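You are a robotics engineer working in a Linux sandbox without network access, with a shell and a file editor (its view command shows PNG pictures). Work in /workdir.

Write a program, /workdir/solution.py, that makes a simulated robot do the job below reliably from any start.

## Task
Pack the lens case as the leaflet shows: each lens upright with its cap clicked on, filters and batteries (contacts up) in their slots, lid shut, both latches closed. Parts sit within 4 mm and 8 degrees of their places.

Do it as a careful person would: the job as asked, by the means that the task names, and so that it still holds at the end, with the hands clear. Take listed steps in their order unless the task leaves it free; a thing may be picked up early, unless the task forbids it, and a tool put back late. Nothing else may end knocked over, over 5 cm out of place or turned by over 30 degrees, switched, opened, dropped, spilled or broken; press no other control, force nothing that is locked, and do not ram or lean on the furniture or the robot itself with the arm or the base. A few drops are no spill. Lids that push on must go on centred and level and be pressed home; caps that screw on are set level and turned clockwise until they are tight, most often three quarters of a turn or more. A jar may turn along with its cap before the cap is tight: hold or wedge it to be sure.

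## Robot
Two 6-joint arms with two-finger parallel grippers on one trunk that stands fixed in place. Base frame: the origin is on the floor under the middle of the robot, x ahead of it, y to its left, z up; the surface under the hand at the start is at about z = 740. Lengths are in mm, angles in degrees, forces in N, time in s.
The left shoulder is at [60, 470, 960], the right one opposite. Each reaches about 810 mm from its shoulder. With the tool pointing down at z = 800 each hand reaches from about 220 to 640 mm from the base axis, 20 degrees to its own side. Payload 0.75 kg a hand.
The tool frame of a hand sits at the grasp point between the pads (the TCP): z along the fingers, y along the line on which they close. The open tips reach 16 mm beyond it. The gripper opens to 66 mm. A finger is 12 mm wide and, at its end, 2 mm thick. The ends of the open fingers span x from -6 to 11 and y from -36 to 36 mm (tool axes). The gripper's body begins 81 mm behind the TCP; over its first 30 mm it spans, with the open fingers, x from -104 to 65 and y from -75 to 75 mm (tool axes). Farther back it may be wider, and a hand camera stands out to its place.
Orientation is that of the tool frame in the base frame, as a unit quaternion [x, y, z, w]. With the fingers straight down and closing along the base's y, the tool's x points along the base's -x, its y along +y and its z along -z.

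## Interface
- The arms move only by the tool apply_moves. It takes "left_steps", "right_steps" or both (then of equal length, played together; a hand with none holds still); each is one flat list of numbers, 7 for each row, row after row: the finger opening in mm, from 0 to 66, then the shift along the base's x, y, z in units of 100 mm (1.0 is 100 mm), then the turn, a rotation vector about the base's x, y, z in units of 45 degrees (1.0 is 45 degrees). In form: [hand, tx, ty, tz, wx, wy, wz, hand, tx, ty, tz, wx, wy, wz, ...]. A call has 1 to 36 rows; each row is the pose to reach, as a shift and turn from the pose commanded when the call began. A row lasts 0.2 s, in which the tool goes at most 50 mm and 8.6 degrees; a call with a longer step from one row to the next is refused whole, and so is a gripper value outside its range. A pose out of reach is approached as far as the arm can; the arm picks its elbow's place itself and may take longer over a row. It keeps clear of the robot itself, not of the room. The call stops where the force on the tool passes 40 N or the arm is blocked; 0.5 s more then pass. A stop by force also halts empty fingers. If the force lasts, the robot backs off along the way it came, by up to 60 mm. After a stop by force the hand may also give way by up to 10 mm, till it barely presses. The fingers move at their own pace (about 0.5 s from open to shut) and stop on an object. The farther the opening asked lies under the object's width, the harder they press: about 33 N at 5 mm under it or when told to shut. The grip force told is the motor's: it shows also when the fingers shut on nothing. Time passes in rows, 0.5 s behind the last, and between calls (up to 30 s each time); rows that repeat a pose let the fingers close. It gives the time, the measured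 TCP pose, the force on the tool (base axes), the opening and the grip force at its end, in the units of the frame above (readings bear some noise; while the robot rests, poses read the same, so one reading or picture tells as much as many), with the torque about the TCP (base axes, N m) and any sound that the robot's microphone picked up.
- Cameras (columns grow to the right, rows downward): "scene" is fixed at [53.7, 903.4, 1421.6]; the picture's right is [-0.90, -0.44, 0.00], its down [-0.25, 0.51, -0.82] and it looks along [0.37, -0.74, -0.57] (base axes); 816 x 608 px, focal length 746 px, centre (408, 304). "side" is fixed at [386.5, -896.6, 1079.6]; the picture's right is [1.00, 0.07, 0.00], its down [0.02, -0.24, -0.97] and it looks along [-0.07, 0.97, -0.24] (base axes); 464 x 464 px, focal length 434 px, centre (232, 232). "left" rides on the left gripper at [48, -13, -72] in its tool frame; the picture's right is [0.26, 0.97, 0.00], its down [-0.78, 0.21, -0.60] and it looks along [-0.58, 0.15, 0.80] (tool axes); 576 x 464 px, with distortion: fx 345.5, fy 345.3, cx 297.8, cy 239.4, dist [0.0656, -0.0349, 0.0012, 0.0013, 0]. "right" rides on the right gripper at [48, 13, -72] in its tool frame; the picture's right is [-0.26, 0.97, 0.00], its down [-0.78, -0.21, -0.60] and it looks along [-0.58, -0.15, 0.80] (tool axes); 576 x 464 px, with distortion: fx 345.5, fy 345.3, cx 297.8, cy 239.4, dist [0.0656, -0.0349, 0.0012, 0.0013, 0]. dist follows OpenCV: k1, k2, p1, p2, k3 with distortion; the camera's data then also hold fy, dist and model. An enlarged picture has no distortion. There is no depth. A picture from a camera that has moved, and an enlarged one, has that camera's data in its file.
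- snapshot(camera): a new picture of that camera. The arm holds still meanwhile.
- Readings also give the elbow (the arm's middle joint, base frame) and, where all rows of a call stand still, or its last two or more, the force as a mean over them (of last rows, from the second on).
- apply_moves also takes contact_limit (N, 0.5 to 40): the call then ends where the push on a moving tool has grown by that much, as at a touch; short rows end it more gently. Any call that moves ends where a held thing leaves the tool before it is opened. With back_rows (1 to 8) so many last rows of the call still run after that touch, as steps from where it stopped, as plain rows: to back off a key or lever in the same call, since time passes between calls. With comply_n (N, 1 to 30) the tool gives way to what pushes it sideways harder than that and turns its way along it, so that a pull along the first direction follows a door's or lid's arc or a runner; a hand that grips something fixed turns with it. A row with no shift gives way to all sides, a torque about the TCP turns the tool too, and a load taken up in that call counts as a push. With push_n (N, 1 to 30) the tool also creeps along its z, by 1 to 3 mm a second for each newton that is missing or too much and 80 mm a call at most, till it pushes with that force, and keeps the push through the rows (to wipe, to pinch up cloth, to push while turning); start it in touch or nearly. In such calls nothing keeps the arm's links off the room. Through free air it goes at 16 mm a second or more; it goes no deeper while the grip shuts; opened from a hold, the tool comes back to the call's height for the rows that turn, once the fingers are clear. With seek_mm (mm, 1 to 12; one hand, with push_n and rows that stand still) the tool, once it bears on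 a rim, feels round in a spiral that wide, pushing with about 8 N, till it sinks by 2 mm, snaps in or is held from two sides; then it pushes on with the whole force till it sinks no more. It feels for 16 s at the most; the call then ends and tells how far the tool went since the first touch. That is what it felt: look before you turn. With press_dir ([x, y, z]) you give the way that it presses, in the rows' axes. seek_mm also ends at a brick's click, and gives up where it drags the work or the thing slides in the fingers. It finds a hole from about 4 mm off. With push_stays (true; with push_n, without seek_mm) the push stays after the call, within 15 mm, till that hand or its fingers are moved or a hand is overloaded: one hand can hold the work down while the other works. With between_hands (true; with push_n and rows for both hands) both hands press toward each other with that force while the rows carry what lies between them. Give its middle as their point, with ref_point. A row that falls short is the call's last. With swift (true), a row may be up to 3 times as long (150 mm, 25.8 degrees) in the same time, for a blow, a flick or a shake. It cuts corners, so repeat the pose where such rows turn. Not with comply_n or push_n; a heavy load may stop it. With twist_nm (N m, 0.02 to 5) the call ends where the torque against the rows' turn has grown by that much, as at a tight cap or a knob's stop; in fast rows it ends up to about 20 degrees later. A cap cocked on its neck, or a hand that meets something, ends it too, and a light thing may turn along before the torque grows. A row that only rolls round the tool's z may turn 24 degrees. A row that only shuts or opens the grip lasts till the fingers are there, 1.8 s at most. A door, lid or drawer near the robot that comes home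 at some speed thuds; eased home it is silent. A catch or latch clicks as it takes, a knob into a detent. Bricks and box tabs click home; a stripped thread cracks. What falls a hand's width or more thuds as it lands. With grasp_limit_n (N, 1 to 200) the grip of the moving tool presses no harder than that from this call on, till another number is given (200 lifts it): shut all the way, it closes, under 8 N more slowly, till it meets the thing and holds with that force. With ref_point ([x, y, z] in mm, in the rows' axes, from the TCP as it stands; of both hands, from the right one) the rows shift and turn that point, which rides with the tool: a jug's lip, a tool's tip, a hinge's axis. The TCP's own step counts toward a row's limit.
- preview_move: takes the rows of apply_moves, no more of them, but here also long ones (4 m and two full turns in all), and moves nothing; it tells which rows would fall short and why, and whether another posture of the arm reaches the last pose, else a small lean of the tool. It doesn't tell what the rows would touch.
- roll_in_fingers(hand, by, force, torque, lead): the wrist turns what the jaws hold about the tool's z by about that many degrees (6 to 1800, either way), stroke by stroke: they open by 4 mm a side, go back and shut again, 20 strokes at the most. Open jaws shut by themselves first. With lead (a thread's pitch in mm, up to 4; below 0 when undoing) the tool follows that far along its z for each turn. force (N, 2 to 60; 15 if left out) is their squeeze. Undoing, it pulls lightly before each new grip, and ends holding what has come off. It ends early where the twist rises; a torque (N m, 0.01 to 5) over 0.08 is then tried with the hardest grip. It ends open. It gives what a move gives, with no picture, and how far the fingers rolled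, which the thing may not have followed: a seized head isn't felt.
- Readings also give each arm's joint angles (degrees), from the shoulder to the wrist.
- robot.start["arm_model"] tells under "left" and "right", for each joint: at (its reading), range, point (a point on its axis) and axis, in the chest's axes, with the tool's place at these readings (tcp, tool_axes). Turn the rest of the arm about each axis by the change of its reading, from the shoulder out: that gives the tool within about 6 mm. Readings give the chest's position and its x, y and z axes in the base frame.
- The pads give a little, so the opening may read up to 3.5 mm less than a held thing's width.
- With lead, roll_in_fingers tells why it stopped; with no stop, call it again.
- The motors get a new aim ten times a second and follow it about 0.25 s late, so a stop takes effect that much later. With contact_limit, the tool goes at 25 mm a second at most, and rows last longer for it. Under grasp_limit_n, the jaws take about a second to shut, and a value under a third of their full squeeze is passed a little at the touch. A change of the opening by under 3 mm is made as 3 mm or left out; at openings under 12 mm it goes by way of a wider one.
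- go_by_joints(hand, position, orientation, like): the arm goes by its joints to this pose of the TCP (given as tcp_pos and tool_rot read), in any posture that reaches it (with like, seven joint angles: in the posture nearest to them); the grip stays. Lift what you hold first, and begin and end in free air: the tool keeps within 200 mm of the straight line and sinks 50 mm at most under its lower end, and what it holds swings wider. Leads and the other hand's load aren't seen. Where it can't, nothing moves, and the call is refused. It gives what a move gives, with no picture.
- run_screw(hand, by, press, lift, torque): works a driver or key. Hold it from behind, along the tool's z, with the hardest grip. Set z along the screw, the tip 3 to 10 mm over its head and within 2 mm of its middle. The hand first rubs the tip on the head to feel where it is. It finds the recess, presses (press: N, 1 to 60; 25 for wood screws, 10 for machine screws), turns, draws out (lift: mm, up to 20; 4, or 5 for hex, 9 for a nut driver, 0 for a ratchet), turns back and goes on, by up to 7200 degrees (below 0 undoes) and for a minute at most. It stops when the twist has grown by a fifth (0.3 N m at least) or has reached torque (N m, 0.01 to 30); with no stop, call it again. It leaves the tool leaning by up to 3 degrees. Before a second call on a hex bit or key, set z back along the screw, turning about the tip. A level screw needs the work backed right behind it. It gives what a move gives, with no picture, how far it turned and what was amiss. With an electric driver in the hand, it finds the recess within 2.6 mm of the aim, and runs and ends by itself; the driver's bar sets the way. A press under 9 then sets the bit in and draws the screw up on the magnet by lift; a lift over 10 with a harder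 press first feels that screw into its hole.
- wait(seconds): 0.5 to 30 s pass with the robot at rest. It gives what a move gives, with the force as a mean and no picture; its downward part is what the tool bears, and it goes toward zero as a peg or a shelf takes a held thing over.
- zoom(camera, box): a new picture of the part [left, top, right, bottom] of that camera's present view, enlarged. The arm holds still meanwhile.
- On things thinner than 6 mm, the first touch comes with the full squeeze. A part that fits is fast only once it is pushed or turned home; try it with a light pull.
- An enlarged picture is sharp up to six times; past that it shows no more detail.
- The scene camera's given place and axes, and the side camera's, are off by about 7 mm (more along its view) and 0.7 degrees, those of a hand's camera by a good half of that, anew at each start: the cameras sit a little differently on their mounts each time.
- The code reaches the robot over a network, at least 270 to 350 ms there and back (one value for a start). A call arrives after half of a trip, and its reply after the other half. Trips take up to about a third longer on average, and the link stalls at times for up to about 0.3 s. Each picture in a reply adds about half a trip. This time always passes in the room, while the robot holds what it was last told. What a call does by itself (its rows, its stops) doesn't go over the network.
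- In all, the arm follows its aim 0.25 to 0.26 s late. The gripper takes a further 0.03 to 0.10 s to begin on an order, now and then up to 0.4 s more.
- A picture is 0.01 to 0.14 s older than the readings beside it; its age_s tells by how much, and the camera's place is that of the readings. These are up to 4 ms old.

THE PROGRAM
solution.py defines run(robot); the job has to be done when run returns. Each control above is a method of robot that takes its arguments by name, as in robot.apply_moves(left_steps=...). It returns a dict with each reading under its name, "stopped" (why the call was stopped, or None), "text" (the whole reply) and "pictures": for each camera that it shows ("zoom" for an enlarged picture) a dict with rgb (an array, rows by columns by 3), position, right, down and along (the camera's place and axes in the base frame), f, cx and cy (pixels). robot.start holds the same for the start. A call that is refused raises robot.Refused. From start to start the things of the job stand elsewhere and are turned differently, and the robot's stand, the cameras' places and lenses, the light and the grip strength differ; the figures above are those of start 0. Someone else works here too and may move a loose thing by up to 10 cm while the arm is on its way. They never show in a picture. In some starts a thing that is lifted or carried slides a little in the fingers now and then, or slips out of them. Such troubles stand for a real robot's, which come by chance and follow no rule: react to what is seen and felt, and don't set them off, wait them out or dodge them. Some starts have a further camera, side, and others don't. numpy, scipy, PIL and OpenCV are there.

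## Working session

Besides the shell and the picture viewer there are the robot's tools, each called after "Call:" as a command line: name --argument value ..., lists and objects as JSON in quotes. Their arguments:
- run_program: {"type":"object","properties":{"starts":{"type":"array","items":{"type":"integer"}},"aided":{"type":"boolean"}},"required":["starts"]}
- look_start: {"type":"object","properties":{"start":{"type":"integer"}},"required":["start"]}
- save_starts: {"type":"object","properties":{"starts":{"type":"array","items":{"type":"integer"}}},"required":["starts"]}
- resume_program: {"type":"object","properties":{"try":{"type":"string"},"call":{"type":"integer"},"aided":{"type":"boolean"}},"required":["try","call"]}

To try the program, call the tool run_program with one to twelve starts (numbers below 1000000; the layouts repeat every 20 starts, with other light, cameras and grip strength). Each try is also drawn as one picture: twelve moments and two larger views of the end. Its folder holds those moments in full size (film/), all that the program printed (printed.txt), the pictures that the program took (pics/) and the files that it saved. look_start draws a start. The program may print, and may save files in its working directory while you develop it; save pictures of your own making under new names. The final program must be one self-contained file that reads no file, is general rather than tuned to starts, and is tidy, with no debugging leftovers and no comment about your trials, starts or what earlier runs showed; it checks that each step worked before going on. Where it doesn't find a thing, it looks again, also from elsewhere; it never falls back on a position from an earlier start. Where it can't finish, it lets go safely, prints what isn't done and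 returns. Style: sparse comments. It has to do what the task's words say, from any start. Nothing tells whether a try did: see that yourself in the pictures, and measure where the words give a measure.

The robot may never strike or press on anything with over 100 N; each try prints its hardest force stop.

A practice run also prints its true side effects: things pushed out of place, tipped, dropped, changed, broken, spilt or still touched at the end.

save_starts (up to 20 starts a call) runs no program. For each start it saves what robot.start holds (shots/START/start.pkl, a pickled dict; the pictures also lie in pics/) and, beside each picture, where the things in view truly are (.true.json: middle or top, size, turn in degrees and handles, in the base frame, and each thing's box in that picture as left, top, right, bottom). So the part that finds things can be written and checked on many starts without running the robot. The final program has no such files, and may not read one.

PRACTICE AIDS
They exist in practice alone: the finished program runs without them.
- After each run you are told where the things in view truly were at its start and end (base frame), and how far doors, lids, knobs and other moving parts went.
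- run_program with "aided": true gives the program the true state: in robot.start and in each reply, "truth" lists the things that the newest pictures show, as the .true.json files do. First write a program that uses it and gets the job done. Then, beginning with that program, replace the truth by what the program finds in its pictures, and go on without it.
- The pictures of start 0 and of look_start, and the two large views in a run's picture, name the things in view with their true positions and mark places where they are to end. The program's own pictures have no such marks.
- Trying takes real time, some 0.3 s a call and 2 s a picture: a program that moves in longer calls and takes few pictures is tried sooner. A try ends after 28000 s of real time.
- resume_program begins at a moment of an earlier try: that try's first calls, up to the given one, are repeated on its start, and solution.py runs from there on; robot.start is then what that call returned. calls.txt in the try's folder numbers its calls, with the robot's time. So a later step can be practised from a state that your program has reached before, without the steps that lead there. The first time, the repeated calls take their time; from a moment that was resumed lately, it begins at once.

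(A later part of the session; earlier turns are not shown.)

```bash
cd /workdir; cat src/job.py
```

```text
import numpy as np
from contextlib import suppress
from itertools import product
from bench import *

GAP = 5.0
SQUEEZE = {"lens": 200, "cap": 22, "filter": 22, "battery": 28}


def offset(kind, T, goal):
    """How far a part is off a pose: sideways, upwards and in degrees."""
    d = T[:3, 3] - goal[:3, 3]
    if kind.round:
        turn = np.degrees(np.arccos(np.clip(T[:3, 2] @ goal[:3, 2], -1, 1)))
    else:
        turn = min(angle_between(T, other) for other in goal @ symmetries(kind))
    return np.hypot(*d[:2]), d[2], turn


class Packer(Bench):
    """Takes the parts to their seats."""

    def pack(self, part):
        trouble, part.failed = "it does not sit right", []
        self.errors = [error for error in self.errors if error[0] is not part.kind]
        for _ in range(12):
            try:
                if self.carried is None:
                    if len(part.failed) > 5 or not self.seats(part) and part.kind.family == "cap":
                        break
                    self.locate(part)
                    if self.is_home(part) and (part.kind.family != "cap" or self.click_on(part)):
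                        part.packed = True
                        return
                    self.pick(part)
                self.put(part)
            except Setback as setback:
                trouble = setback
                self.recover()
        self.let_go()
        raise Setback(f"{part.name} is not packed: {trouble}")

    def locate(self, part):
        """Finds the part, and any other that has gone from its place and may be in the way."""
        for other in self.parts:
            if other is not part and other.T is None and other.last is not None and not other.sought:
                other.sought = True
                with suppress(Setback):
                    self.search(other)
        if part.T is None:
            self.search(part)

    def is_home(self, part):
        limits = (1.9, 2.0, 5.0) if part.kind.family == "cap" else (3.2, 3.0, 6.5)
        return any(np.all(np.abs(offset(part.kind, part.T, seat.T)) < limits) for seat in self.seats(part))

    def stops(self, part, near, tilts=()):
        """Free places to set a part down on the way, upright or lying, or at the tilts from which it drops upright."""
        kind, room = part.kind, Room(self.solids(part))
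        size = np.sort(kind.half)[-1]
        grid = grid_over(MAT + [[35], [-35]], self.case, 15.0)
        grid = grid[np.argsort(np.linalg.norm(grid - near, axis=1))]
        spots = []
        for p in grid[grid[:, 2] == 0]:
            if len(spots) < 8 and all(np.linalg.norm(p - other) > 65 for other in spots) \
                    and room.gap(p + np.outer([10, 50, 150], UP), 70) > size + 22:
                spots.append(p)
        turns = {"lens": rests(kind)[0].tolist() + rests(kind)[-1][::2].tolist(), "cap": [np.eye(3)],
                 "filter": rests(kind)[1][::2], "battery": [R for k in (0, -2, -1) for R in rests(kind)[k][::2]]}
        places = [Place(pose(R, p + np.abs(R[2]) @ kind.half * UP)) for p in spots for R in map(np.array, turns[kind.family])]
        for rest, tilt, heading in product(places[:4], tilts, range(0, 360, 45)):
            R = rz(heading) @ ry(tilt) @ rz(-heading)
            places.append(Place(pose(R, lowered(kind, R, rest.T[:3, 3], self.case)), rest=rest))
        if kind.family == "cap":
            places.append(Place(self.case @ pose(None, (SLOT_ROW, -5, FOAM + kind.half[2]))))
        return places + [slot for slot in self.slots(part) if np.linalg.norm(slot.T[:3, 3] - near) > 5]

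    def plan(self, part, options):
        """The cost of the way on from each place and grip, by the plainest stops that any of the options allows."""
        room, seats = self.room(part), self.seats(part)
        if not seats:
            raise Setback("its seat is not ready")
        for tilts in [None, ()] + [(20, 40)] * (part.kind.family == "cap"):
            stops = [] if tilts is None else self.stops(part, part.T[:3, 3], tilts)
            from_place, from_grip = prospects(self.hands, part.kind, seats, stops, room, part.grips)
            if any(key in from_grip for key in options):
                break
        return from_place, from_grip

    def choose_grip(self, part):
        """The best hand and grip to begin with, and the tool's pose; those that have failed come last."""
        for spare in (1, 0):
            options = holds(self.hands, part.kind, part.T, self.room(part), part.grips, spare)
            if options:
                self.onward, from_grip = self.plan(part, options)
                costs = {key: options[key][0] + from_grip[key] + 2 * (key[0] not in self.busy) + 4 * part.failed.count(key)
                         for key in options if key in from_grip}
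                if costs:
                    key = min(costs, key=costs.get)
                    return *key, options[key][1]
        part.lose()
        part.failed += [None] * 2
        raise Setback("no hand can bring it to its seat")

    def pick(self, part):
        hand, grip, tool = self.choose_grip(part)
        planned, tries = part.T, len(part.failed)
        part.failed.append((hand, grip))
        tips = carry(tool, finger_points(grip.opening))[:, 2].min()
        hover = carry(planned, part.kind.hull)[:, 2].max() + GAP - tips
        high = max(hover, 82 - tips)
        self.use(hand)
        hand.fingers(grip.opening)
        self.travel(hand, shifted(tool, (high if posture(hand, shifted(tool, (high + 22) * UP)) is not None else hover) * UP),
                    fine=True)
        for tolerance in (1.2, 1.2, 1.5, 1.8, np.inf):
            self.look(hand)
            if part.T is None or part.match < 0.6 - 0.08 * tries:
                self.miss(part, planned, "it is not where it was taken to be")
            if np.any(np.abs(offset(part.kind, part.T, planned)) > 8):
                raise Setback("it lies otherwise than planned for")
            if any(other.T is None and other.last is not None and not other.sought for other in self.parts):
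                raise Setback("something near it has moved")
            grasp = part.T @ inv(planned) @ tool
            miss = hand.T[:3, 3] - grasp[:3, 3] - hover * UP
            if np.hypot(*miss[:2]) < tolerance and abs(miss[2]) < 2.5 * tolerance:
                break
            hand.hop(shifted(grasp, hover * UP))
        hand.move(grasp, speed=8, fine=True)
        if np.linalg.norm(hand.T[:3, 3] - grasp[:3, 3]) > 4.5:
            raise Setback("the fingers did not get round it")
        hand.fingers(0, SQUEEZE[part.kind.family])
        if not -5 < hand.width - grip.width < 2.5:
            self.miss(part, planned, "the fingers did not close on it")
        self.take(hand, part, grip.width)
        hand.move(shifted(hand.T, 50 * UP), speed=12)
        part.failed.pop()
        self.look(hand)

    def miss(self, part, T, why):
        self.errors.append((part.kind, T[:3, 3]))
        part.lose()
        raise Setback(why)

    def destination(self, hand, part):
        """The best place for the part as it really lies in the fingers, and the part's pose there."""
        grip, room = Grip(inv(self.held), self.width), self.room()
        for _ in range(2):
            ways = []
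            for place in sorted(self.onward, key=self.onward.get):
                if ways and self.onward[place] > min(way[0] for way in ways) - 4:
                    break
                for cost, tool in holds([hand], part.kind, place.T, room, [grip], 0).values():
                    ways.append((cost + self.onward[place], place, tool @ self.held))
            if ways:
                return min(ways, key=lambda way: way[0])[1:]
            self.onward = self.plan(part, [])[0]
        raise Setback("there is nowhere to put it")

    def put(self, part):
        hand, kind = self.busy[0], part.kind
        place, final = self.destination(hand, part)
        turn, lift = inv(place.T) @ final, (place.depth + GAP) * UP
        self.travel(hand, shifted(final @ inv(self.held), lift + (25 if kind.family == "cap" else 10) * UP), fine=True)
        exact = [p for p in self.seats(part) + self.slots(part) if np.linalg.norm(p.T[:3, 3] - place.T[:3, 3]) < 10]
        for tolerance in np.array([0.6, 0.6, 0.65, 0.7, 0.8, 0.9, 1.1, 1.3, 1.5]) * (
                4 if not exact else 1 if kind.family == "cap" else 1.3):
            self.look(hand)
            if angle_between(part.T, final) > 15:
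                raise Setback("it has turned in the fingers")
            if exact:
                now = min(self.seats(part) + self.slots(part), key=lambda p: np.linalg.norm(p.T[:3, 3] - place.T[:3, 3]))
                if np.linalg.norm(now.T[:3, 3] - place.T[:3, 3]) > 10:
                    self.onward = {}
                    raise Setback("the case has moved")
                final = now.T @ turn
            error = difference(part.T, shifted(final, lift))
            foot = error[:3] - np.cross(np.radians(error[3:]), kind.half[2] * UP)
            if np.hypot(*foot[:2]) < tolerance and max(abs(foot[2]), *np.abs(error[3:])) < 2 + tolerance:
                break
            hand.hop(shifted(final @ inv(self.held), lift))
        else:
            raise Setback("the hand does not come to rest over its place")
        self.link.heard, self.play = "", 2.0
        self.lower(hand, final @ inv(self.held), place.depth)
        self.release(hand)
        part.T, part.snapped = None, "snap" in self.link.heard
        final = final if place.rest is place else place.rest.T
        part.last, part.sought = final[:3, 3], False
        hand.move(shifted(hand.T, 42 * UP))
        self.confirm(part, final, self.look(hand))

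    def lower(self, hand, tool, depth):
        """Takes the part down until it stands; where it catches on a rim, the hand feels for the hole."""
        if depth:
            mouth = tool[2, 3] + depth
            hand.move(shifted(tool, (depth - 7) * UP), speed=3)
            if hand.T[2, 3] > mouth - 3.5:
                hand.seek(5)
                if hand.T[2, 3] > mouth - 3.5:
                    raise Setback("it does not go in")
                tool = shifted(hand.T, (tool[2, 3] - hand.T[2, 3]) * UP)
        hand.move(tool, speed=6 if depth else 3)
        hand.load = 0.0
        hand.press(tool, -2.5 * UP, 2)
        if depth and hand.T[2, 3] > tool[2, 3] + 3:
            hand.seek(2)
            if hand.T[2, 3] > tool[2, 3] + 4.5:
                hand.load = self.carried.kind.mass
                raise Setback("it has jammed")

    def release(self, hand):
        hand.load, self.carried = 0.0, None
        hand.fingers(min(OPEN, self.width + 14))

    def confirm(self, part, T, view):
        """Measures where a part has come to rest."""
        solids = self.solids(part)
        seen = either_way(part.kind, [view], T, PLACED, solids, 12)
        if seen.edges < 0.5:
            return
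        part.T = seen.T
        if np.all(np.abs(offset(part.kind, seen.T, T)[1:]) < (2, 3)) and part.kind.family != "cap":
            part.T = Sighting(part.kind, [view], shifted(T, (seen.T - T)[:3, 3] * (1, 1, 0)), FLAT, solids).T

    def click_on(self, cap):
        """Presses a seated cap with the shut fingertips, harder and harder until it is heard to snap."""
        if cap.snapped:
            return True
        for hand in sorted(self.hands, key=lambda h: h not in self.busy):
            options = [(fingertip(carry(cap.T, 5.5 * UP), tool_rot(heading, tilt, spin)), tilt / 12)
                       for heading in range(0, 360, 20) for tilt in (0, 10, 20, 30, 40) for spin in (0, 180)]
            T = best_pose(hand, options, 0, self.room(cap))
            if T is not None:
                break
        else:
            raise Setback("no hand can press it")
        self.use(hand)
        self.link.heard = ""
        hand.fingers(0)
        self.travel(hand, shifted(T, GAP * UP), fine=True)
        self.look(hand)
        if np.linalg.norm(hand.T[:2, 3] - T[:2, 3]) > 2:
            hand.hop(shifted(T, GAP * UP))
        hand.move(T, speed=3)
        cap.snapped = self.press_until(hand, T, -UP, "snap", (12, 18, 24, 29, 33, 37))
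        hand.move(T, shifted(T, 35 * UP))
        return cap.snapped

    def press_until(self, hand, T, direction, sound, forces):
        with suppress(Setback):
            for force in forces:
                if sound not in self.link.heard:
                    hand.press(T, force * direction, 2)
        return sound in self.link.heard

    def recover(self):
        """After a setback the hands rise; a part that has left the fingers counts as lost."""
        for hand in self.busy[::-1]:
            hand.call("wait", seconds=0.5)
            if self.carried is not None and hand.width < self.width - 6:
                self.carried.T = hand.T @ self.held
                self.carried.lose()
                self.carried, hand.load = None, 0.0
            with suppress(Setback):
                if self.carried is None and hand.grip == 0 and hand.width > 3:
                    hand.fingers(min(OPEN, hand.width + 12))
                if hand.T[2, 3] < 130:
                    hand.move(shifted(hand.T, 35 * UP), speed=10)
                if self.carried is None:
                    hand.fingers(OPEN)
                self.look(hand)

    def let_go(self):
        """Sets down whatever is still in the fingers."""
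        if self.carried is not None:
            hand, part = self.busy[0], self.carried
            try:
                self.onward = dict.fromkeys(self.stops(part, hand.T[:3, 3]), 0.0)
                self.put(part)
            except Setback:
                T = hand.T @ self.held
                drop = T[2, 3] - lowered(part.kind, T[:3, :3], T[:3, 3], self.case)[2]
                hand.play([shifted(hand.aim, -s * drop * UP) for s in np.linspace(0.1, 1, 10)], contact_limit=12)
                self.release(hand)
                part.lose()
                self.recover()

    def inspect(self):
        """Looks the packed parts over once more; any that is not in its seat counts as unpacked."""
        views = [self.view_of(carry(self.case, (-15, y, FOAM)), 230) for y in (60, -60)]
        views = [view for view in views if view is not None]
        for part in self.parts:
            if part.packed and part.kind.family != "lens":
                seen = Sighting(part.kind, views, part.T, PLACED, self.solids(part))
                if seen.sight > 0.3 and (seen.edges < 0.4 or offset(part.kind, seen.T, part.T)[1] > 4):
                    part.lose()
```

```bash
cd /workdir; cat src/bench.py
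```

```text
import numpy as np
from plan import *

TABLE_SOLID = block((-400, -900, -200), (900, 1200, TABLE))
LEAFLET = Solid(pose(ry(22), (180, 420, TABLE)) @ pose(None, (50, 0, 165)), (50, 290, 165))
PLATFORM = block((-400, -800, 600), (168, 800, 823))
WALLS = [block((x - 2, -145, 0), (x + 2, 145, RIM)) for x in (-88, 88)] \
    + [block((-90, y - 2, 0), (90, y + 2, RIM)) for y in (-143, 143)]
UNSEEN = block((*AREA[0], TABLE), (*AREA[1], 58))
SURVEY = [(-40, 250), (120, 330), (-20, 480), (-130, 330), (-40, -250), (130, -250), (150, -350), (20, -370)]
FURTHER = [(-150, 170), (130, 470), (-130, 520), (0, 580), (190, 220), (0, 70), (-20, -70), (-150, 0), (-150, -170),
           (-130, -340), (200, -200)]


class Part:
    """A thing to pack; T is None while its pose is unknown, and last is where it was."""

    def __init__(self, kind):
        self.kind, self.name = kind, f"{kind.colour} {kind.family}".strip()
        self.T, self.last, self.match = None, None, 0.0
        self.packed = self.snapped = self.sought = False
        self.grips, self.failed = grips_for(kind), []

    @property
    def solid(self):
        return self.kind.solid.moved(self.T)

    def lose(self):
        if self.T is not None:
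            self.T, self.last, self.packed, self.sought = None, self.T[:3, 3], False, False


class Bench:
    """What is known of the work, and the ways to look at it and to move about it."""

    def __init__(self, robot):
        self.link = Link(robot)
        self.hands = [Hand(self.link, side) for side in ("left", "right")]
        self.parts = [Part(kind) for kind in KINDS]
        self.case, self.lid, self.latches = np.eye(4), LID_OPEN, dict.fromkeys(LATCHES, LATCH_OPEN)
        self.busy, self.carried, self.held = [], None, None
        self.white, self.errors, self.rng = {}, [], np.random.default_rng(0)

    def screens(self, *skip):
        """Solids that stand on the mat and on the case."""
        return [RACK_SOLID, LID_SOLID.moved(self.case @ lid_pose(self.lid))] \
            + [LATCH_SOLID.moved(self.case @ latch_pose(*latch)) for latch in self.latches.items() if latch[0] not in skip] \
            + [part.solid for part in self.parts if part.T is not None and part not in skip]

    def solids(self, *skip):
        return self.screens(*skip) + [FOAM_SOLID.moved(self.case)]

    def room(self, *skip, extra=()):
        return Room(self.solids(self.carried, *skip) + [wall.moved(self.case) for wall in WALLS] + list(extra)
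                    + [TABLE_SOLID, MAT_SOLID, LEAFLET, PLATFORM.moved(self.hands[0].calib.base())])

    def start(self):
        self.hands[1].jump(self.hands[1].chain.ik(pose(tool_rot(0, 10, 180), (330, -420, 1050))))
        for hand in self.hands:
            self.use(hand)
            self.find_bearings(hand)
            T = vantage(hand, FOAM * UP - 20 * X, 220, self.room(extra=[UNSEEN]), [], hand.sign * np.array([-90, -70, -50]))
            if T is not None:
                self.travel(hand, T)
                self.look(hand)

    def find_bearings(self, hand):
        for x, y, tilt in ((390, 40, 36), (400, 40, 48), (330, 40, 30), (360, -30, 40), (360, 110, 40)):
            q = hand.chain.ik(pose(tool_rot(-20 * hand.sign, tilt), (x, y + 30 * hand.sign, 990)))
            if q is None:
                continue
            hand.calib.restart(np.eye(4))
            hand.jump(q)
            hand.check_mount()
            seen = find_case(hand.picture(), 751)
            if seen is not None:
                hand.calib.restart(self.case @ inv(seen))
                if self.look(hand, 0.3).score > 100:
                    return
        raise Setback("the open case was not found")

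    def use(self, *hands):
        """Parks any other hand that is still over the work."""
        for other in [hand for hand in self.busy[::-1] if hand not in hands]:
            self.travel(other, pose(tool_rot(0, 10, 180), (-80, 420 * other.sign, 260)))
            self.busy.remove(other)
        self.busy += [hand for hand in hands if hand not in self.busy]

    def travel(self, hand, T, *skip, fine=False):
        """Goes to T over everything; a fine approach ends from above and teaches the arm its error there."""
        body = finger_points(hand.width)[::2]
        hanging = np.zeros((0, 3))
        if self.carried is not None and hand.load:
            shape = self.carried.kind.solid.points(15)
            body = np.vstack([body, carry(self.held, shape)])
            hanging = shape - np.linalg.norm(self.held[:3, 3] - PINCH) * UP
        if not hand.synced:
            hand.jump(hand.q)
        down = hand.descent(T) if fine else [hand.joints(T, hand.calib.joints(T))]
        others = [solid for other in self.busy if other is not hand for solid in other.solids()]
        path = route(hand, down[0], self.room(*skip, extra=others), self.room(extra=[UNSEEN] + others),
                     lambda at: np.vstack([carry(at, body), carry(at, PINCH) + hanging]))
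        hand.follow(np.vstack([path[:-1], down]), fine=fine)
        if fine:
            hand.adapt()

    def look(self, hand, spread=0.7):
        """Takes a picture, and by it corrects the hand's pose, the case's and those of the parts nearby."""
        view = hand.picture()
        expected, cov = hand.calib.expect(hand.q)
        if self.carried is not None:
            self.carried.T = hand.T @ self.held
        fix = self.place_view(view, expected, cov, spread)
        view.score = fix.score if fix.share > 0.4 else 0
        if view.score > 30:
            hand.calib.learn(hand.q, fix.camera, fix.info)
            self.shift_case(fix.case)
        view.T = hand.T @ hand.calib.mount
        white = mat_colour(view, self.case, self.solids())
        if white is not None or hand not in self.white:
            self.white[hand] = np.array([-0.1, -0.08, 4.8]) if white is None else white
        view.maps = colour_maps(view, self.white[hand], self.case)
        if self.carried is not None:
            self.measure_held(hand, view)
        for part in self.parts:
            if part.T is not None and part is not self.carried and self.lid == LID_OPEN:
                self.check(part, view)
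        return view

    def place_view(self, view, expected, cov, spread):
        """Tracks the camera; where the case does not match, it may have been moved a little or far."""
        def attempt(case, spread, screens):
            view.T = expected
            return track(view, cov, case, spread, screens, self.lid == LID_OPEN)

        best = attempt(self.case, spread, self.screens())
        if best.share < 0.65:
            others = [attempt(self.case, 5.0, self.screens())]
            view.T = expected
            seen = find_case(view, 0.0)
            if seen is not None:
                others.append(attempt(shifted(seen, -seen[2, 3] * UP), 4.0, self.screens()[:1]))
            better = [fix for fix in others if fix.share > best.share + 0.15 and fix.score > best.score + 15]
            best = max(better, key=lambda fix: fix.score, default=best)
        return best

    def shift_case(self, case):
        for part in self.parts:
            if part.T is not None and np.all(np.abs(carry(inv(self.case), part.T[:3, 3])[:2]) < CASE):
                part.T = case @ inv(self.case) @ part.T
        self.case = case

    def check(self, part, view):
        """Follows a part that shows well in a picture, or gives it up as gone."""
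        p = part.T[:3, 3]
        if np.linalg.norm(p - view.eye) > 270 or not view.inside(view.project(p), -40):
            return
        level = angle_between(levelled(part.kind, part.T), part.T) < 1
        seen = either_way(part.kind, [view], part.T, FLAT if level else LOOSE, self.solids(part))
        part.match = seen.edges
        if seen.sight > 0.3 and seen.edges > 0.55:
            part.T = seen.T
        elif seen.sight > 0.6 and seen.edges < 0.35 and not part.packed:
            part.lose()

    def take(self, hand, part, width):
        """Notes a part as held; the pads have centred and squared it."""
        held = inv(hand.T) @ part.T
        R = held[:3, :3]
        across = unit(Y - R[1, 2] * R[:, 2]) if part.kind.round else max(np.vstack([R.T, -R.T]), key=lambda a: a[1])
        self.held = self.anchor = pose(rot(np.cross(across, Y)) @ R, held[:3, 3] * (1, 0, 1))
        self.carried, self.width, self.play = part, width, 1.0
        part.packed, hand.load = False, part.kind.mass

    def measure_held(self, hand, view):
        """The carried part's pose in the fingers; only a clearly better match shows that it has slid or swung."""
        part, tool = self.carried, hand.T
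        pinch, axis, before = carry(tool, PINCH), tool[:3, 1], tool @ self.anchor
        axes = block_diag(tool[:3, :3], tool[:3, :3])
        still = axes @ np.diag(self.play * np.array([1, 0.6, 1, 1, 1, 1])) ** 2 @ axes.T
        slips = np.array([[0, 0, 2, 0, 0, 0], 3 * np.r_[np.radians(np.cross(axis, before[:3, 3] - pinch)), axis]])
        solids = [FOAM_SOLID.moved(self.case)]

        def moved(swing, slide):
            turn = pose(rot(np.radians(swing) * axis), pinch - slide * UP) @ pose(None, -pinch)
            seen = Sighting(part.kind, [view], turn @ before, still + slips.T @ slips, solids, 10)
            seen.score -= 0.07 + 0.001 * apart(seen.T, before)
            return seen

        near = [(swing, slide) for slide in (0, 3, 6, -3) for swing in (0, 5, -5, 10, -10)]
        far = [(swing, slide) for slide in (-8, 0, 5, 10, 15) for swing in (0, 18, -18, 28, -28, 40, -40, 60, -60)]
        best = unmoved = either_way(part.kind, [view], before, still, solids, 3 + 4 * self.play)
        for enough, moves in ((0.85, near), (0.55, far)):
            if best.edges < enough:
                best = max([best] + [moved(*move) for move in moves], key=lambda seen: seen.score)
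        if best.edges > 0.4:
            self.held = inv(tool) @ best.T
            if best is not unmoved or self.play > 0.3 or angle_between(best.T, before) > 90:
                self.anchor, self.play = self.held, 0.3
        part.T = tool @ self.held

    def view_of(self, point, distance, other_eye=None):
        """A picture of a point, by the hand at work if that can get one well, else by the one on that side."""
        room = self.room(extra=[UNSEEN])
        for hand in sorted(self.hands, key=lambda h: -h.sign * point[1] - 170 * (h in self.busy)):
            T = vantage(hand, point, distance, room, self.screens()[:2], other_eye=other_eye)
            if T is not None:
                self.use(hand)
                try:
                    self.travel(hand, T)
                except Setback:
                    continue
                return self.look(hand)
        return None

    def seats(self, part):
        """The places in the case that a part belongs in."""
        kind = part.kind
        if kind.family == "cap":
            lens = self.lens_for(part)
            return [Place(pose(None, carry(lens.T, (lens.kind.half[2] + 4) * UP)))] if lens.packed else []
        if kind.family == "lens":
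            spots = [pose(None, (LENS_ROW, LENS_HOLES[kind.colour][0], 0))]
        else:
            spots = [pose(rz(90), (SLOT_ROW, y, 0))
                     for y in ([FILTER_SLOTS[kind.colour]] if kind.family == "filter" else BATTERY_SLOTS)]
        return self.free(part, [Place(shifted(self.case @ T, (FLOOR + kind.half[2]) * UP), FOAM - FLOOR) for T in spots])

    def slots(self, part):
        """All slots that a filter can stand in."""
        if part.kind.family != "filter":
            return []
        return self.free(part, [Place(pose(rz(90), (RACK_ROW, y, 27)), 12) for y in RACK_SLOTS] + [
            Place(self.case @ pose(rz(90), (SLOT_ROW, y, FLOOR + 25)), FOAM - FLOOR) for y in FILTER_SLOTS.values()])

    def free(self, part, places):
        others = [p.solid for p in self.parts if p.T is not None and p is not part]
        return [place for place in places if all(s.distance(place.T[:3, 3]) > 0 for s in others)]

    def lens_for(self, cap):
        return next(p for p in self.parts if p.kind.family == "lens" and p.kind.colour == cap.kind.colour)

    def in_holes(self, part, views):
        """Sightings of a part in the slots and seats, and stuck in the one by which it was lost."""
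        found = []
        for place in self.slots(part) + self.seats(part) * (part.last is not None):
            found.append(either_way(part.kind, views, place.T, FLAT, self.solids()))
            found[-1].score += 0.08
            if part.last is not None and np.linalg.norm((place.T[:3, 3] - part.last)[:2]) < 15:
                for rise in np.arange(0, place.depth + 7, 6):
                    found.append(Sighting(part.kind, views, shifted(place.T, rise * UP), STUCK, self.solids(), 14))
        return found

    def identify(self, views, grid):
        """Looks for all lost parts in the views and gives those that are found."""
        lost = [part for part in self.parts if part.T is None]
        hints = [seen for part in lost for seen in self.in_holes(part, views)]
        grid = grid[LEAFLET.distance(grid) > 10]
        for seen in identify([part.kind for part in lost], views, grid, self.case, self.solids(), hints, self.errors):
            next(part for part in lost if part.kind is seen.kind and part.T is None).T = seen.T
        return [part for part in lost if part.T is not None]

    def survey(self):
        views = [self.view_of(np.array([*spot, 20.0]), 290) for spot in SURVEY]
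        grid = grid_over(AREA, self.case)
        self.identify([view for view in views if view is not None], grid[grid[:, 2] < FOAM])

    def search(self, part):
        """Looks for a lost part, first round where it was and then farther and farther off."""
        spots = [np.array([*spot, 20.0]) for spot in SURVEY + FURTHER]
        if part.last is not None:
            at = np.array([*np.clip(part.last[:2], AREA[0] + 30, AREA[1] - 90), 20.0])
            spots = [at, at - 40 * X] + sorted(spots, key=lambda spot: np.linalg.norm(spot - at))
        views = []
        for spot in spots:
            view = self.view_of(spot + np.append(self.rng.uniform(-15, 15, 2), 0), 270)
            if view is None:
                continue
            views = views[-4:] + [view]
            grid = grid_over(AREA, self.case)
            for found in self.identify(views, grid[view.inside(view.project(grid))]):
                if found.T is not None:
                    views += self.verify(found, views[-1])
            if part.T is not None:
                return
        raise Setback("it was not found")

    def verify(self, part, first):
        """A second look, close by and from another side, which a false find does not stand; gives the new views."""
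        T, part.T = part.T, None
        view = self.view_of(T[:3, 3], 215, first.eye)
        if view is None:
            part.T = T
            return []
        both = [first, view]
        seen = [either_way(part.kind, both, T, cov, self.solids()) for cov in (FLAT, STUCK)]
        best = seen[1] if seen[1].score > seen[0].score + 0.07 else seen[0]
        if best.edges < 0.7:
            best = max(best, shaken(resting(part.kind, both, T, self.case, self.solids()), both, self.case, self.solids()),
                       key=lambda s: s.score)
        close = Sighting(part.kind, [view], best.T, FLAT / 100, self.solids(), 3)
        if close.sight < 0.25 or close.edges > 0.55:
            part.T = best.T
        else:
            self.errors.append((part.kind, T[:3, 3]))
        return [view]
```

```bash
cd /workdir; cat src/hand.py src/plan.py
```

```text
import numpy as np
from calib import *


def blend(A, B, s):
    return pose(rot(s * rotvec(B[:3, :3] @ A[:3, :3].T)) @ A[:3, :3], A[:3, 3] + s * (B[:3, 3] - A[:3, 3]))


def apart(A, B):
    """Distance between two poses in mm, a degree counting as five."""
    return max(float(np.linalg.norm(A[:3, 3] - B[:3, 3])), 5 * angle_between(A, B))


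class Setback(Exception):
    """A step that cannot be made or did not come off."""


class Link:
    """The line to the robot; it hands the readings on and keeps what was heard."""

    def __init__(self, robot):
        self.robot, self.hands, self.heard = robot, [], ""

    def call(self, control, **arguments):
        try:
            reply = getattr(self.robot, control)(**arguments)
        except self.robot.Refused as refusal:
            raise Setback(str(refusal))
        self.heard += str(reply.get("heard", ""))
        if control != "snapshot":
            for hand in self.hands:
                hand.read(lambda name: np.array(reply[f"{hand.side}_{name}"]))
        return reply

    def halted(self, why):
        """A stop drops the commands of both arms."""
        for hand in self.hands:
            hand.aim = hand.chain.fk(hand.q)
        for hand in self.hands:
            hand.catch(hand.aim)
        raise Setback(why)


class Hand:
    """One arm. Its aims allow for the sag and drag of its soft joints; poses are true ones in the mat's frame."""
    SAG = np.array([0, 0.137, 0.175, 1.0, 0.4, 0])
    DRAG = np.array([0.18, 0.6, 0.45, 0.22, 0.05, 0.22])
    GIVE = np.degrees(1 / np.array([43, 265, 227, 10.4, 37, 10.4]))
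    HOOK = np.array([0.6, 0, 0, -1.0, 0, 1.2])
    LEARNING = np.array([0.4, 0.25, 0.2, 0.5, 0.2, 0.35])

    def __init__(self, link, side):
        self.link, self.call, self.side, self.sign = link, link.call, side, 1 if side == "left" else -1
        robot = link.robot
        link.hands.append(self)
        self.chain = Chain(robot.start["arm_model"][side], np.array(robot.start["chest position"]))
        self.grip, self.load, self.bias = OPEN, 0.0, np.zeros(6)
        self.call("wait", seconds=1.0)
        self.aim, self.synced = self.chain.fk(self.q), False
        view = self.snapshot()
        self.given = inv(self.chain.fk(self.q)) @ view.read
        self.mount_score, mount = fit_mount(view, self.width, self.given)
        self.calib = Calibration(self.chain, mount)

    def snapshot(self):
        return View(self.call("snapshot", camera=self.side)["pictures"][self.side])

    def check_mount(self):
        """Fits the camera's mount again, before another background."""
        score, mount = fit_mount(self.snapshot(), self.width, self.given)
        if score > self.mount_score:
            self.mount_score, self.calib.mount = score, mount

    def read(self, get):
        q = get("joint angles")[Chain.ORDER]
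        T, axes, points = self.chain.frames(q)
        J = np.vstack([np.radians(np.cross(axes, T[:3, 3] - points)).T, axes.T, 1.3 * np.eye(6)])
        miss = difference(pose(Rotation.from_quat(get("tool_rot")).as_matrix(), get("tcp_pos")), T)
        self.q = q + np.linalg.lstsq(J, np.r_[miss, np.zeros(6)], rcond=None)[0]
        self.width = float(get("grip_width"))

    @property
    def T(self):
        return self.calib.tool(self.q)

    def solids(self):
        elbow, wrist = carry(self.calib.base(), self.chain.frames(self.q)[2][2:4])
        return gripper_solids(self.T, self.width, 0) + [block(p - 40, p + 40) for p in np.linspace(wrist, elbow, 5)]

    def torques(self, q, point, force):
        _, axes, points = self.chain.frames(q)
        return np.sum(axes * np.cross((point - points) / 1000, force), 1)

    def sag(self, q):
        T, axes, points = self.chain.frames(q)
        shoulder, elbow, wrist = points[1:4]
        masses = np.array([(shoulder + elbow) / 2, (elbow + wrist) / 2, wrist + T[:3, :3] @ (-10, 0, 70), T[:3, 3]])
        torques = np.einsum("jc,mjc->mj", axes, np.cross((masses[:, None] - points) / 1000, -9.81 * UP))
        own = 0.8 * torques[0] * (np.arange(6) < 2) + 0.85 * torques[1] * (np.arange(6) < 3) + 0.95 * torques[2]
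        return self.SAG * own + self.GIVE * self.load * torques[3] - self.bias

    def joints(self, T, near=None):
        q = self.calib.joints(T, self.q if near is None else near)
        if q is None or self.chain.slack(q) < 2.5:
            raise Setback("out of reach")
        return q

    def line(self, poses, q=None):
        """Joint readings along straight lines through the poses."""
        path = [self.q if q is None else q]
        A = self.calib.tool(path[0])
        for B in poses:
            n = int(apart(A, B) / 10) + 1
            for k in range(1, n + 1):
                path.append(self.joints(blend(A, B, k / n), path[-1]))
            A = B

    def timed(self, path, speed=35, fine=False, push=None):
        """Joint aims, one for each row, that take the readings along a path; fine ones end very gently."""
        poses = [self.chain.fk(q) for q in path]
        s = np.cumsum([0] + [apart(a, b) + 1e-6 for a, b in zip(poses, poses[1:])])
        left, marks = 0.0, [s[-1]]
        while True:
            braked = max(min(0.16 + 1.1 * left ** 0.5, 5.5), 0.5 * left - 7) if fine else 3 + 0.7 * left
            left += min(speed, braked, 5 + 0.45 * (s[-1] - left))
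            if left >= s[-1] - 0.5:
                break
            marks.insert(0, s[-1] - left)
        at = np.array([0.0] + marks)
        qs = np.stack([np.interp(at, s, path[:, j]) for j in range(6)], 1)
        ways = np.tanh(np.diff(qs, axis=0) / np.maximum(np.diff(at), 1e-3)[:, None] / 0.012)
        self.goal = qs[-1]
        return [q - self.sag(q) + self.DRAG * way for q, way in zip(qs[1:], ways)]

    def play(self, poses, **options):
        rows = []
        for T in poses:
            d = difference(T, self.aim)
            rows += [self.grip, *(d[:3] / 100), *(d[3:] / 45)]
        reply = self.call("apply_moves", **{self.side + "_steps": [float(v) for v in rows]}, **options)
        self.aim = poses[-1]
        return reply

    def catch(self, measured=None):
        """After a stop the command is the measured pose, from which the arm would sag."""
        self.aim, self.synced = self.chain.fk(self.q) if measured is None else measured, False
        lift = difference(self.chain.fk(self.q - self.sag(self.q)), self.chain.fk(self.q))
        self.play([nudged(self.aim, s * lift) for s in (0.5, 1)])

    def send(self, aims):
        poses, last = [], self.aim
        for T in map(self.chain.fk, aims):
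            n = int(apart(last, T) / 42) + 1
            poses += [blend(last, T, k / n) for k in range(1, n + 1)]
            last = T
        cut = (len(poses) - 1) % 36 + 1
        while poses:
            reply = self.play(poses[:cut])
            poses, cut = poses[cut:], 36
            if reply["stopped"]:
                self.link.halted(reply["stopped"])
            if "short by" in reply["text"]:
                self.catch()
                raise Setback("a move fell short")

    def follow(self, path, speed=35, fine=False):
        self.send(self.timed(path, speed, fine))

    def move(self, *poses, speed=20, fine=False):
        self.follow(self.line(poses), speed, fine)

    def descent(self, T, height=22):
        """A path down to T on which the joints that would stand still come in early, always from one side."""
        path = self.line([T], self.joints(shifted(T, height * UP), self.calib.joints(T)))
        s = np.linspace(0, 1, 17)
        path = np.stack([np.interp(s, np.linspace(0, 1, len(path)), path[:, j]) for j in range(6)], 1)
        return path + np.outer(np.maximum(0, 1 - s / 0.75) ** 1.5, self.HOOK)

    def adapt(self):
        """Learns from where a free descent has ended; a large miss tells of a touch instead."""
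        miss = self.goal - self.q
        if np.abs(miss).max() < 2:
            self.bias = np.clip(self.bias + self.LEARNING * miss, -1.2, 1.2)

    def hop(self, T):
        """Small corrections stick in the joints, so each one is a hop and a new, smooth approach."""
        path = self.descent(T)
        up = self.timed(self.line([self.calib.tool(path[0])]), 14)
        self.send(up + up[-1:] + self.timed(path, 14, True))
        self.adapt()

    def press(self, T, force, rows=3):
        """Aims beyond T by as much as the joints give under that force."""
        q = self.joints(T)
        give = self.GIVE * self.torques(q, self.chain.fk(q)[:3, 3], np.asarray(force, float))
        self.send([q - self.sag(q) + self.DRAG * np.sign(give) + give * min(1, (k + 1) / rows) for k in range(rows + 2)])

    def seek(self, radius):
        self.play([self.aim] * 3, push_n=6, seek_mm=radius, press_dir=[0, 0, -1])
        self.catch()

    def jump(self, q):
        T, like = self.chain.fk(q - self.sag(q)), np.zeros(7)
        like[Chain.ORDER] = q
        reply = self.call("go_by_joints", hand=self.side, position=T[:3, 3].tolist(), like=like.tolist(),
                          orientation=Rotation.from_matrix(T[:3, :3]).as_quat().tolist())
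        self.aim, self.synced = T, True
        if reply["stopped"]:
            self.link.halted(reply["stopped"])

    def fingers(self, grip, force=200):
        self.grip = grip
        self.play([self.aim], grasp_limit_n=force)

    def picture(self):
        view = self.snapshot()
        view.T = self.calib.mount
        view.blind = view.cover(finger_hulls(self.width), 4)
        view.T = self.T @ self.calib.mount
        return view
import numpy as np
from hand import *
from search import *

PINCH = np.array([3.9, 0.0, 12.0])
RISE = 60.0


class Room:
    """Solids to keep clear of."""

    def __init__(self, solids):
        self.solids = solids
        middle = np.array([s.T[:3, 3] for s in solids])
        reach = np.array([np.abs(s.T[:3, :3]) @ s.half for s in solids])
        self.low, self.high = middle - reach, middle + reach

    def gap(self, pts, far=30.0):
        near = np.maximum(self.low - pts.max(0), pts.min(0) - self.high).max(1) < far
        return min([far] + [self.solids[k].distance(pts).min() for k in np.flatnonzero(near)])


def tool_at(p, R, point=PINCH):
    return pose(R, np.asarray(p, float) - R @ point)


def fingertip(p, R):
    """The pose with turn R in which the lowest corner of the shut fingers is at p."""
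    return tool_at(p, R, TIP - 4.9 * np.clip(10 * R[2, 0], -1, 1) * X)


def body_points(hand, T, q):
    elbow, wrist = carry(hand.calib.base(), hand.chain.frames(q)[2][2:4])
    return np.vstack([carry(T, BODY), np.linspace(wrist, elbow, 8) - 32 * UP])


def posture(hand, T, spare=1):
    """Joint readings for a pose that leaves the joints room to work, or None; plans keep some to spare."""
    q = hand.calib.joints(T)
    if q is None or min(hand.chain.slack(q) - 4.5, q[4] - 11, (125 - abs(q[3])) / 3, (q[2] - 18) / 3) < 3 * spare:
        return None
    return q


def stance(hand, T, width, room, rise=RISE, spare=1):
    """How ill a pose suits the arm and its surroundings, coming down from above; infinite where it won't do."""
    q = posture(hand, T, spare)
    if q is None or posture(hand, shifted(T, rise * UP), spare) is None:
        return np.inf
    fingers = carry(T, finger_points(width))
    if room.gap(fingers, 1) < 2.3 * spare - 2:
        return np.inf
    body = body_points(hand, T, q)
    tips = room.gap(np.vstack([fingers + h * UP for h in (4, rise / 3, rise)]), 8)
    space = min(room.gap(body), room.gap(body + rise * UP))
    if tips < 0.2 + 1.3 * spare or space < 6 + 3 * spare:
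        return np.inf
    return 8 / tips + 40 / (space - 5) + abs(q[3]) / 60 + 25 / min(q[4], 45) + 60 / min(q[2], 50) \
        + 4 / min(hand.chain.slack(q), 20)


def best_pose(hand, options, width, room, rise=25.0):
    """Of (pose, extra cost) pairs the pose that suits best and is not far to go, or None."""
    costs = [stance(hand, T, width, room, rise) + extra for T, extra in options]
    costs = [c + np.abs(posture(hand, T) - hand.q).max() / 120 if c < np.inf else c for c, (T, _) in zip(costs, options)]
    return options[np.argmin(costs)][0] if min(costs, default=np.inf) < np.inf else None


def vantage(hand, point, distance, room, screens, headings=range(0, 360, 20), other_eye=None):
    """A pose from which the camera sees a point beyond the fingertips: from well above, but not as another eye does."""
    target = carry(hand.calib.mount, distance * unit([0, -0.26, 1]))
    options = []
    for heading in headings:
        for tilt in (5, 15, 25, 35, 45):
            T = tool_at(point, tool_rot(heading, tilt), target)
            eye = carry(T, hand.calib.mount[:3, 3])
            if room.gap(carry(T, finger_points(OPEN))) > 20 and not any(s.hides(eye, point[None])[0] for s in screens):
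                ray = unit(eye - point)
                alike = 0 if other_eye is None else max(0, 0.5 - np.linalg.norm(ray - unit(other_eye - point)))
                options.append((T, 6 * (1 - ray[2]) + 10 * alike))
    return best_pose(hand, options, OPEN, room)


def route(hand, goal, room, above, cargo):
    """Joint path to the readings goal: up in the room, across in the room above, and down; cargo(T) gives points."""
    ends = [hand.T, hand.calib.tool(goal)]

    def gap(q, where):
        T = hand.calib.tool(q)
        return min(where.gap(cargo(T)), where.gap(body_points(hand, T, q)))

    def clear(path, where, need):
        return all(hand.chain.slack(q) > 3 and gap(q, where) > need for q in path)

    def climb(q, T, z):
        rise = z - T[2, 3]
        if rise < 5:
            return q[None]
        inward = unit((carry(hand.calib.base(), hand.chain.shoulder) - T[:3, 3]) * (1, 1, 0))
        for back in (0, 0.6, -0.4):
            stops = [shifted(T, min(rise, 40) * UP), shifted(T, rise * UP + back * max(0, rise - 40) * inward)]
            try:
                path = hand.line(stops, q)
            except Setback:
                continue
            if path[:, 4].min() > 6 and clear(path[2::2], room, min(gap(q, room), 8) - 3):
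                return path
        return None

    def across(a, b):
        return np.linspace(a, b, int(np.abs(a - b).max() / 4) + 2)

    def level(path):
        """The same way with the tool turning about the vertical, as far as the arm can."""
        poses = [hand.calib.tool(q) for q in path]
        yaw = np.unwrap([np.arctan2(T[1, 1], T[0, 1]) for T in poses])
        first, last = (pose(rot(-yaw[k] * UP) @ poses[k][:3, :3]) for k in (0, -1))
        for share in (1.0, 0.6):
            better = [hand.calib.joints(blend(T, pose(rot(a * UP) @ blend(first, last, s)[:3, :3], T[:3, 3]), share), q)
                      for T, q, a, s in zip(poses, path, yaw, np.linspace(0, 1, len(path)))]
            if all(q is not None and q[4] > 10 and hand.chain.slack(q) > 3 for q in better):
                return np.array(better)
        return path

    options = sorted(((z, pull) for z in (0, 100, 125, 150, 190, 240, 310) for pull in (0, 70, 150)),
                     key=lambda o: sum(max(0, o[0] - T[2, 3]) for T in ends) + 1.2 * o[1])
    climbs = {}
    for margin in (22, 12):
        for z, pull in options:
            if z not in climbs:
                climbs[z] = [climb(q, T, z) for q, T in zip((hand.q, goal), ends)]
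            up, down = climbs[z]
            if up is None or down is None:
                continue
            middle = (up[-1] + down[-1]) / 2
            if pull:
                middle = hand.calib.joints(shifted(hand.calib.tool(middle), (-pull, 0, pull / 4)), middle)
                if middle is None:
                    continue
            over = np.vstack([across(up[-1], middle)[:-1], across(middle, down[-1])])
            over = level(over) if hand.load else over
            if clear(over[::-1], above, margin):
                return np.vstack([up[:-1], over, down[::-1][1:]])
    raise Setback("no clear way")


class Grip:
    """A way to hold a part: the tool's pose in the part's frame, the part's width between the pads, and a cost."""

    def __init__(self, G, width, cost=0.0):
        self.G, self.width, self.cost = G, width, cost
        self.opening = min(OPEN, width + 14)


def grips_for(kind):
    h = kind.half[2]
    steep, flat = (0, 10, 20, 30, 38, 45, 53), (45, 60, 75, 90, 105, 120, 135)
    ways = {"lens": [(0, steep, (0, 0, h - 12), 0), (0, flat, (0, 0, 0), 1)],
            "cap": [(0, range(0, 81, 8), (0, 0, 2.8), 0)],
            "filter": [(0, steep[:4], (0, 0, 15), 0), (0, steep[4:], (-3.8, 0, 13), 1), (0, flat[1:4], (-2.5, 0, 0), 2),
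                       (90, steep[:4], (0, 0, 15), 4)],
            "battery": [(side, pitches, (0, 0, z), cost + side / 90) for side in (0, 90)
                        for pitches, z, cost in ((steep, h - 12, 0), (flat, 0, 1))]}
    grips = []
    for side, pitches, pinch, cost in ways[kind.family]:
        for pitch in pitches:
            for spin in (0, 180):
                G = tool_at(pinch, tool_rot(side, pitch, spin))
                sides_unseen = kind.family != "cap" and np.hypot(*carry(G, (48, 0, -72))[:2]) < 36
                grips.append(Grip(G, 2 * kind.half[0 if side else 1],
                                  cost + (6 if kind.family == "filter" else 2) * sides_unseen + pitch / 12 * (kind.family == "cap")))
    return grips


def symmetries(kind):
    if kind.round:
        return np.array([pose(rz(a)) for a in range(0, 360, 15)])
    return np.array([pose(rz(a) @ rx(b)) for a in (0, 180) for b in ((0, 90, 180, 270) if kind.family == "filter" else (0,))])


class Place:
    """A pose in which a part can be let go, how far it sinks into a hole there, and the place it then tips into."""

    def __init__(self, T, depth=0.0, rest=None):
        self.T, self.depth, self.rest = T, depth, rest or self


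def holds(hands, kind, T, room, grips, spare=1):
    """For each hand and grip that can hold a part at T, the cost and the pose of the tool."""
    if kind.round and abs(T[2, 2]) < 0.999:
        side = unit(np.cross(UP, T[:3, 2]))
        T = pose(np.column_stack([np.cross(side, T[:3, 2]), side, T[:3, 2]]), T[:3, 3])
    found, turned = {}, T @ symmetries(kind)
    for grip in grips:
        tools = turned @ grip.G
        for tool in tools[(tools[:, 2, 2] < -0.4 - 0.09 * spare) & (np.abs(tools[:, 2, 1]) < 0.3 - 0.08 * spare)]:
            lean = 3 * (1 + tool[2, 2]) + 8 * abs(tool[2, 1])
            for hand in hands:
                cost = stance(hand, tool, grip.opening, room, RISE, spare) + lean + grip.cost / 2
                if cost < found.get((hand, grip), (np.inf,))[0]:
                    found[hand, grip] = (cost, tool)
    return found


def prospects(hands, kind, goals, stops, room, grips):
    """The cost of getting a part to a goal from each stop, and from each hand's grip."""
    table = {place: holds(hands, kind, place.T, room, grips) for place in goals + stops}
    from_place, from_grip = dict.fromkeys(goals, 0.0), {}
    for _ in range(4):
        for place, rest in from_place.items():
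            for key, (cost, _) in table[place].items():
                from_grip[key] = min(from_grip.get(key, np.inf), cost + rest)
        for place in stops:
            costs = [cost + from_grip[key] for key, (cost, _) in table[place.rest].items() if key in from_grip]
            if costs:
                from_place[place] = min(costs) + 5 + angle_between(place.T, place.rest.T) / 10
    return from_place, from_grip
```

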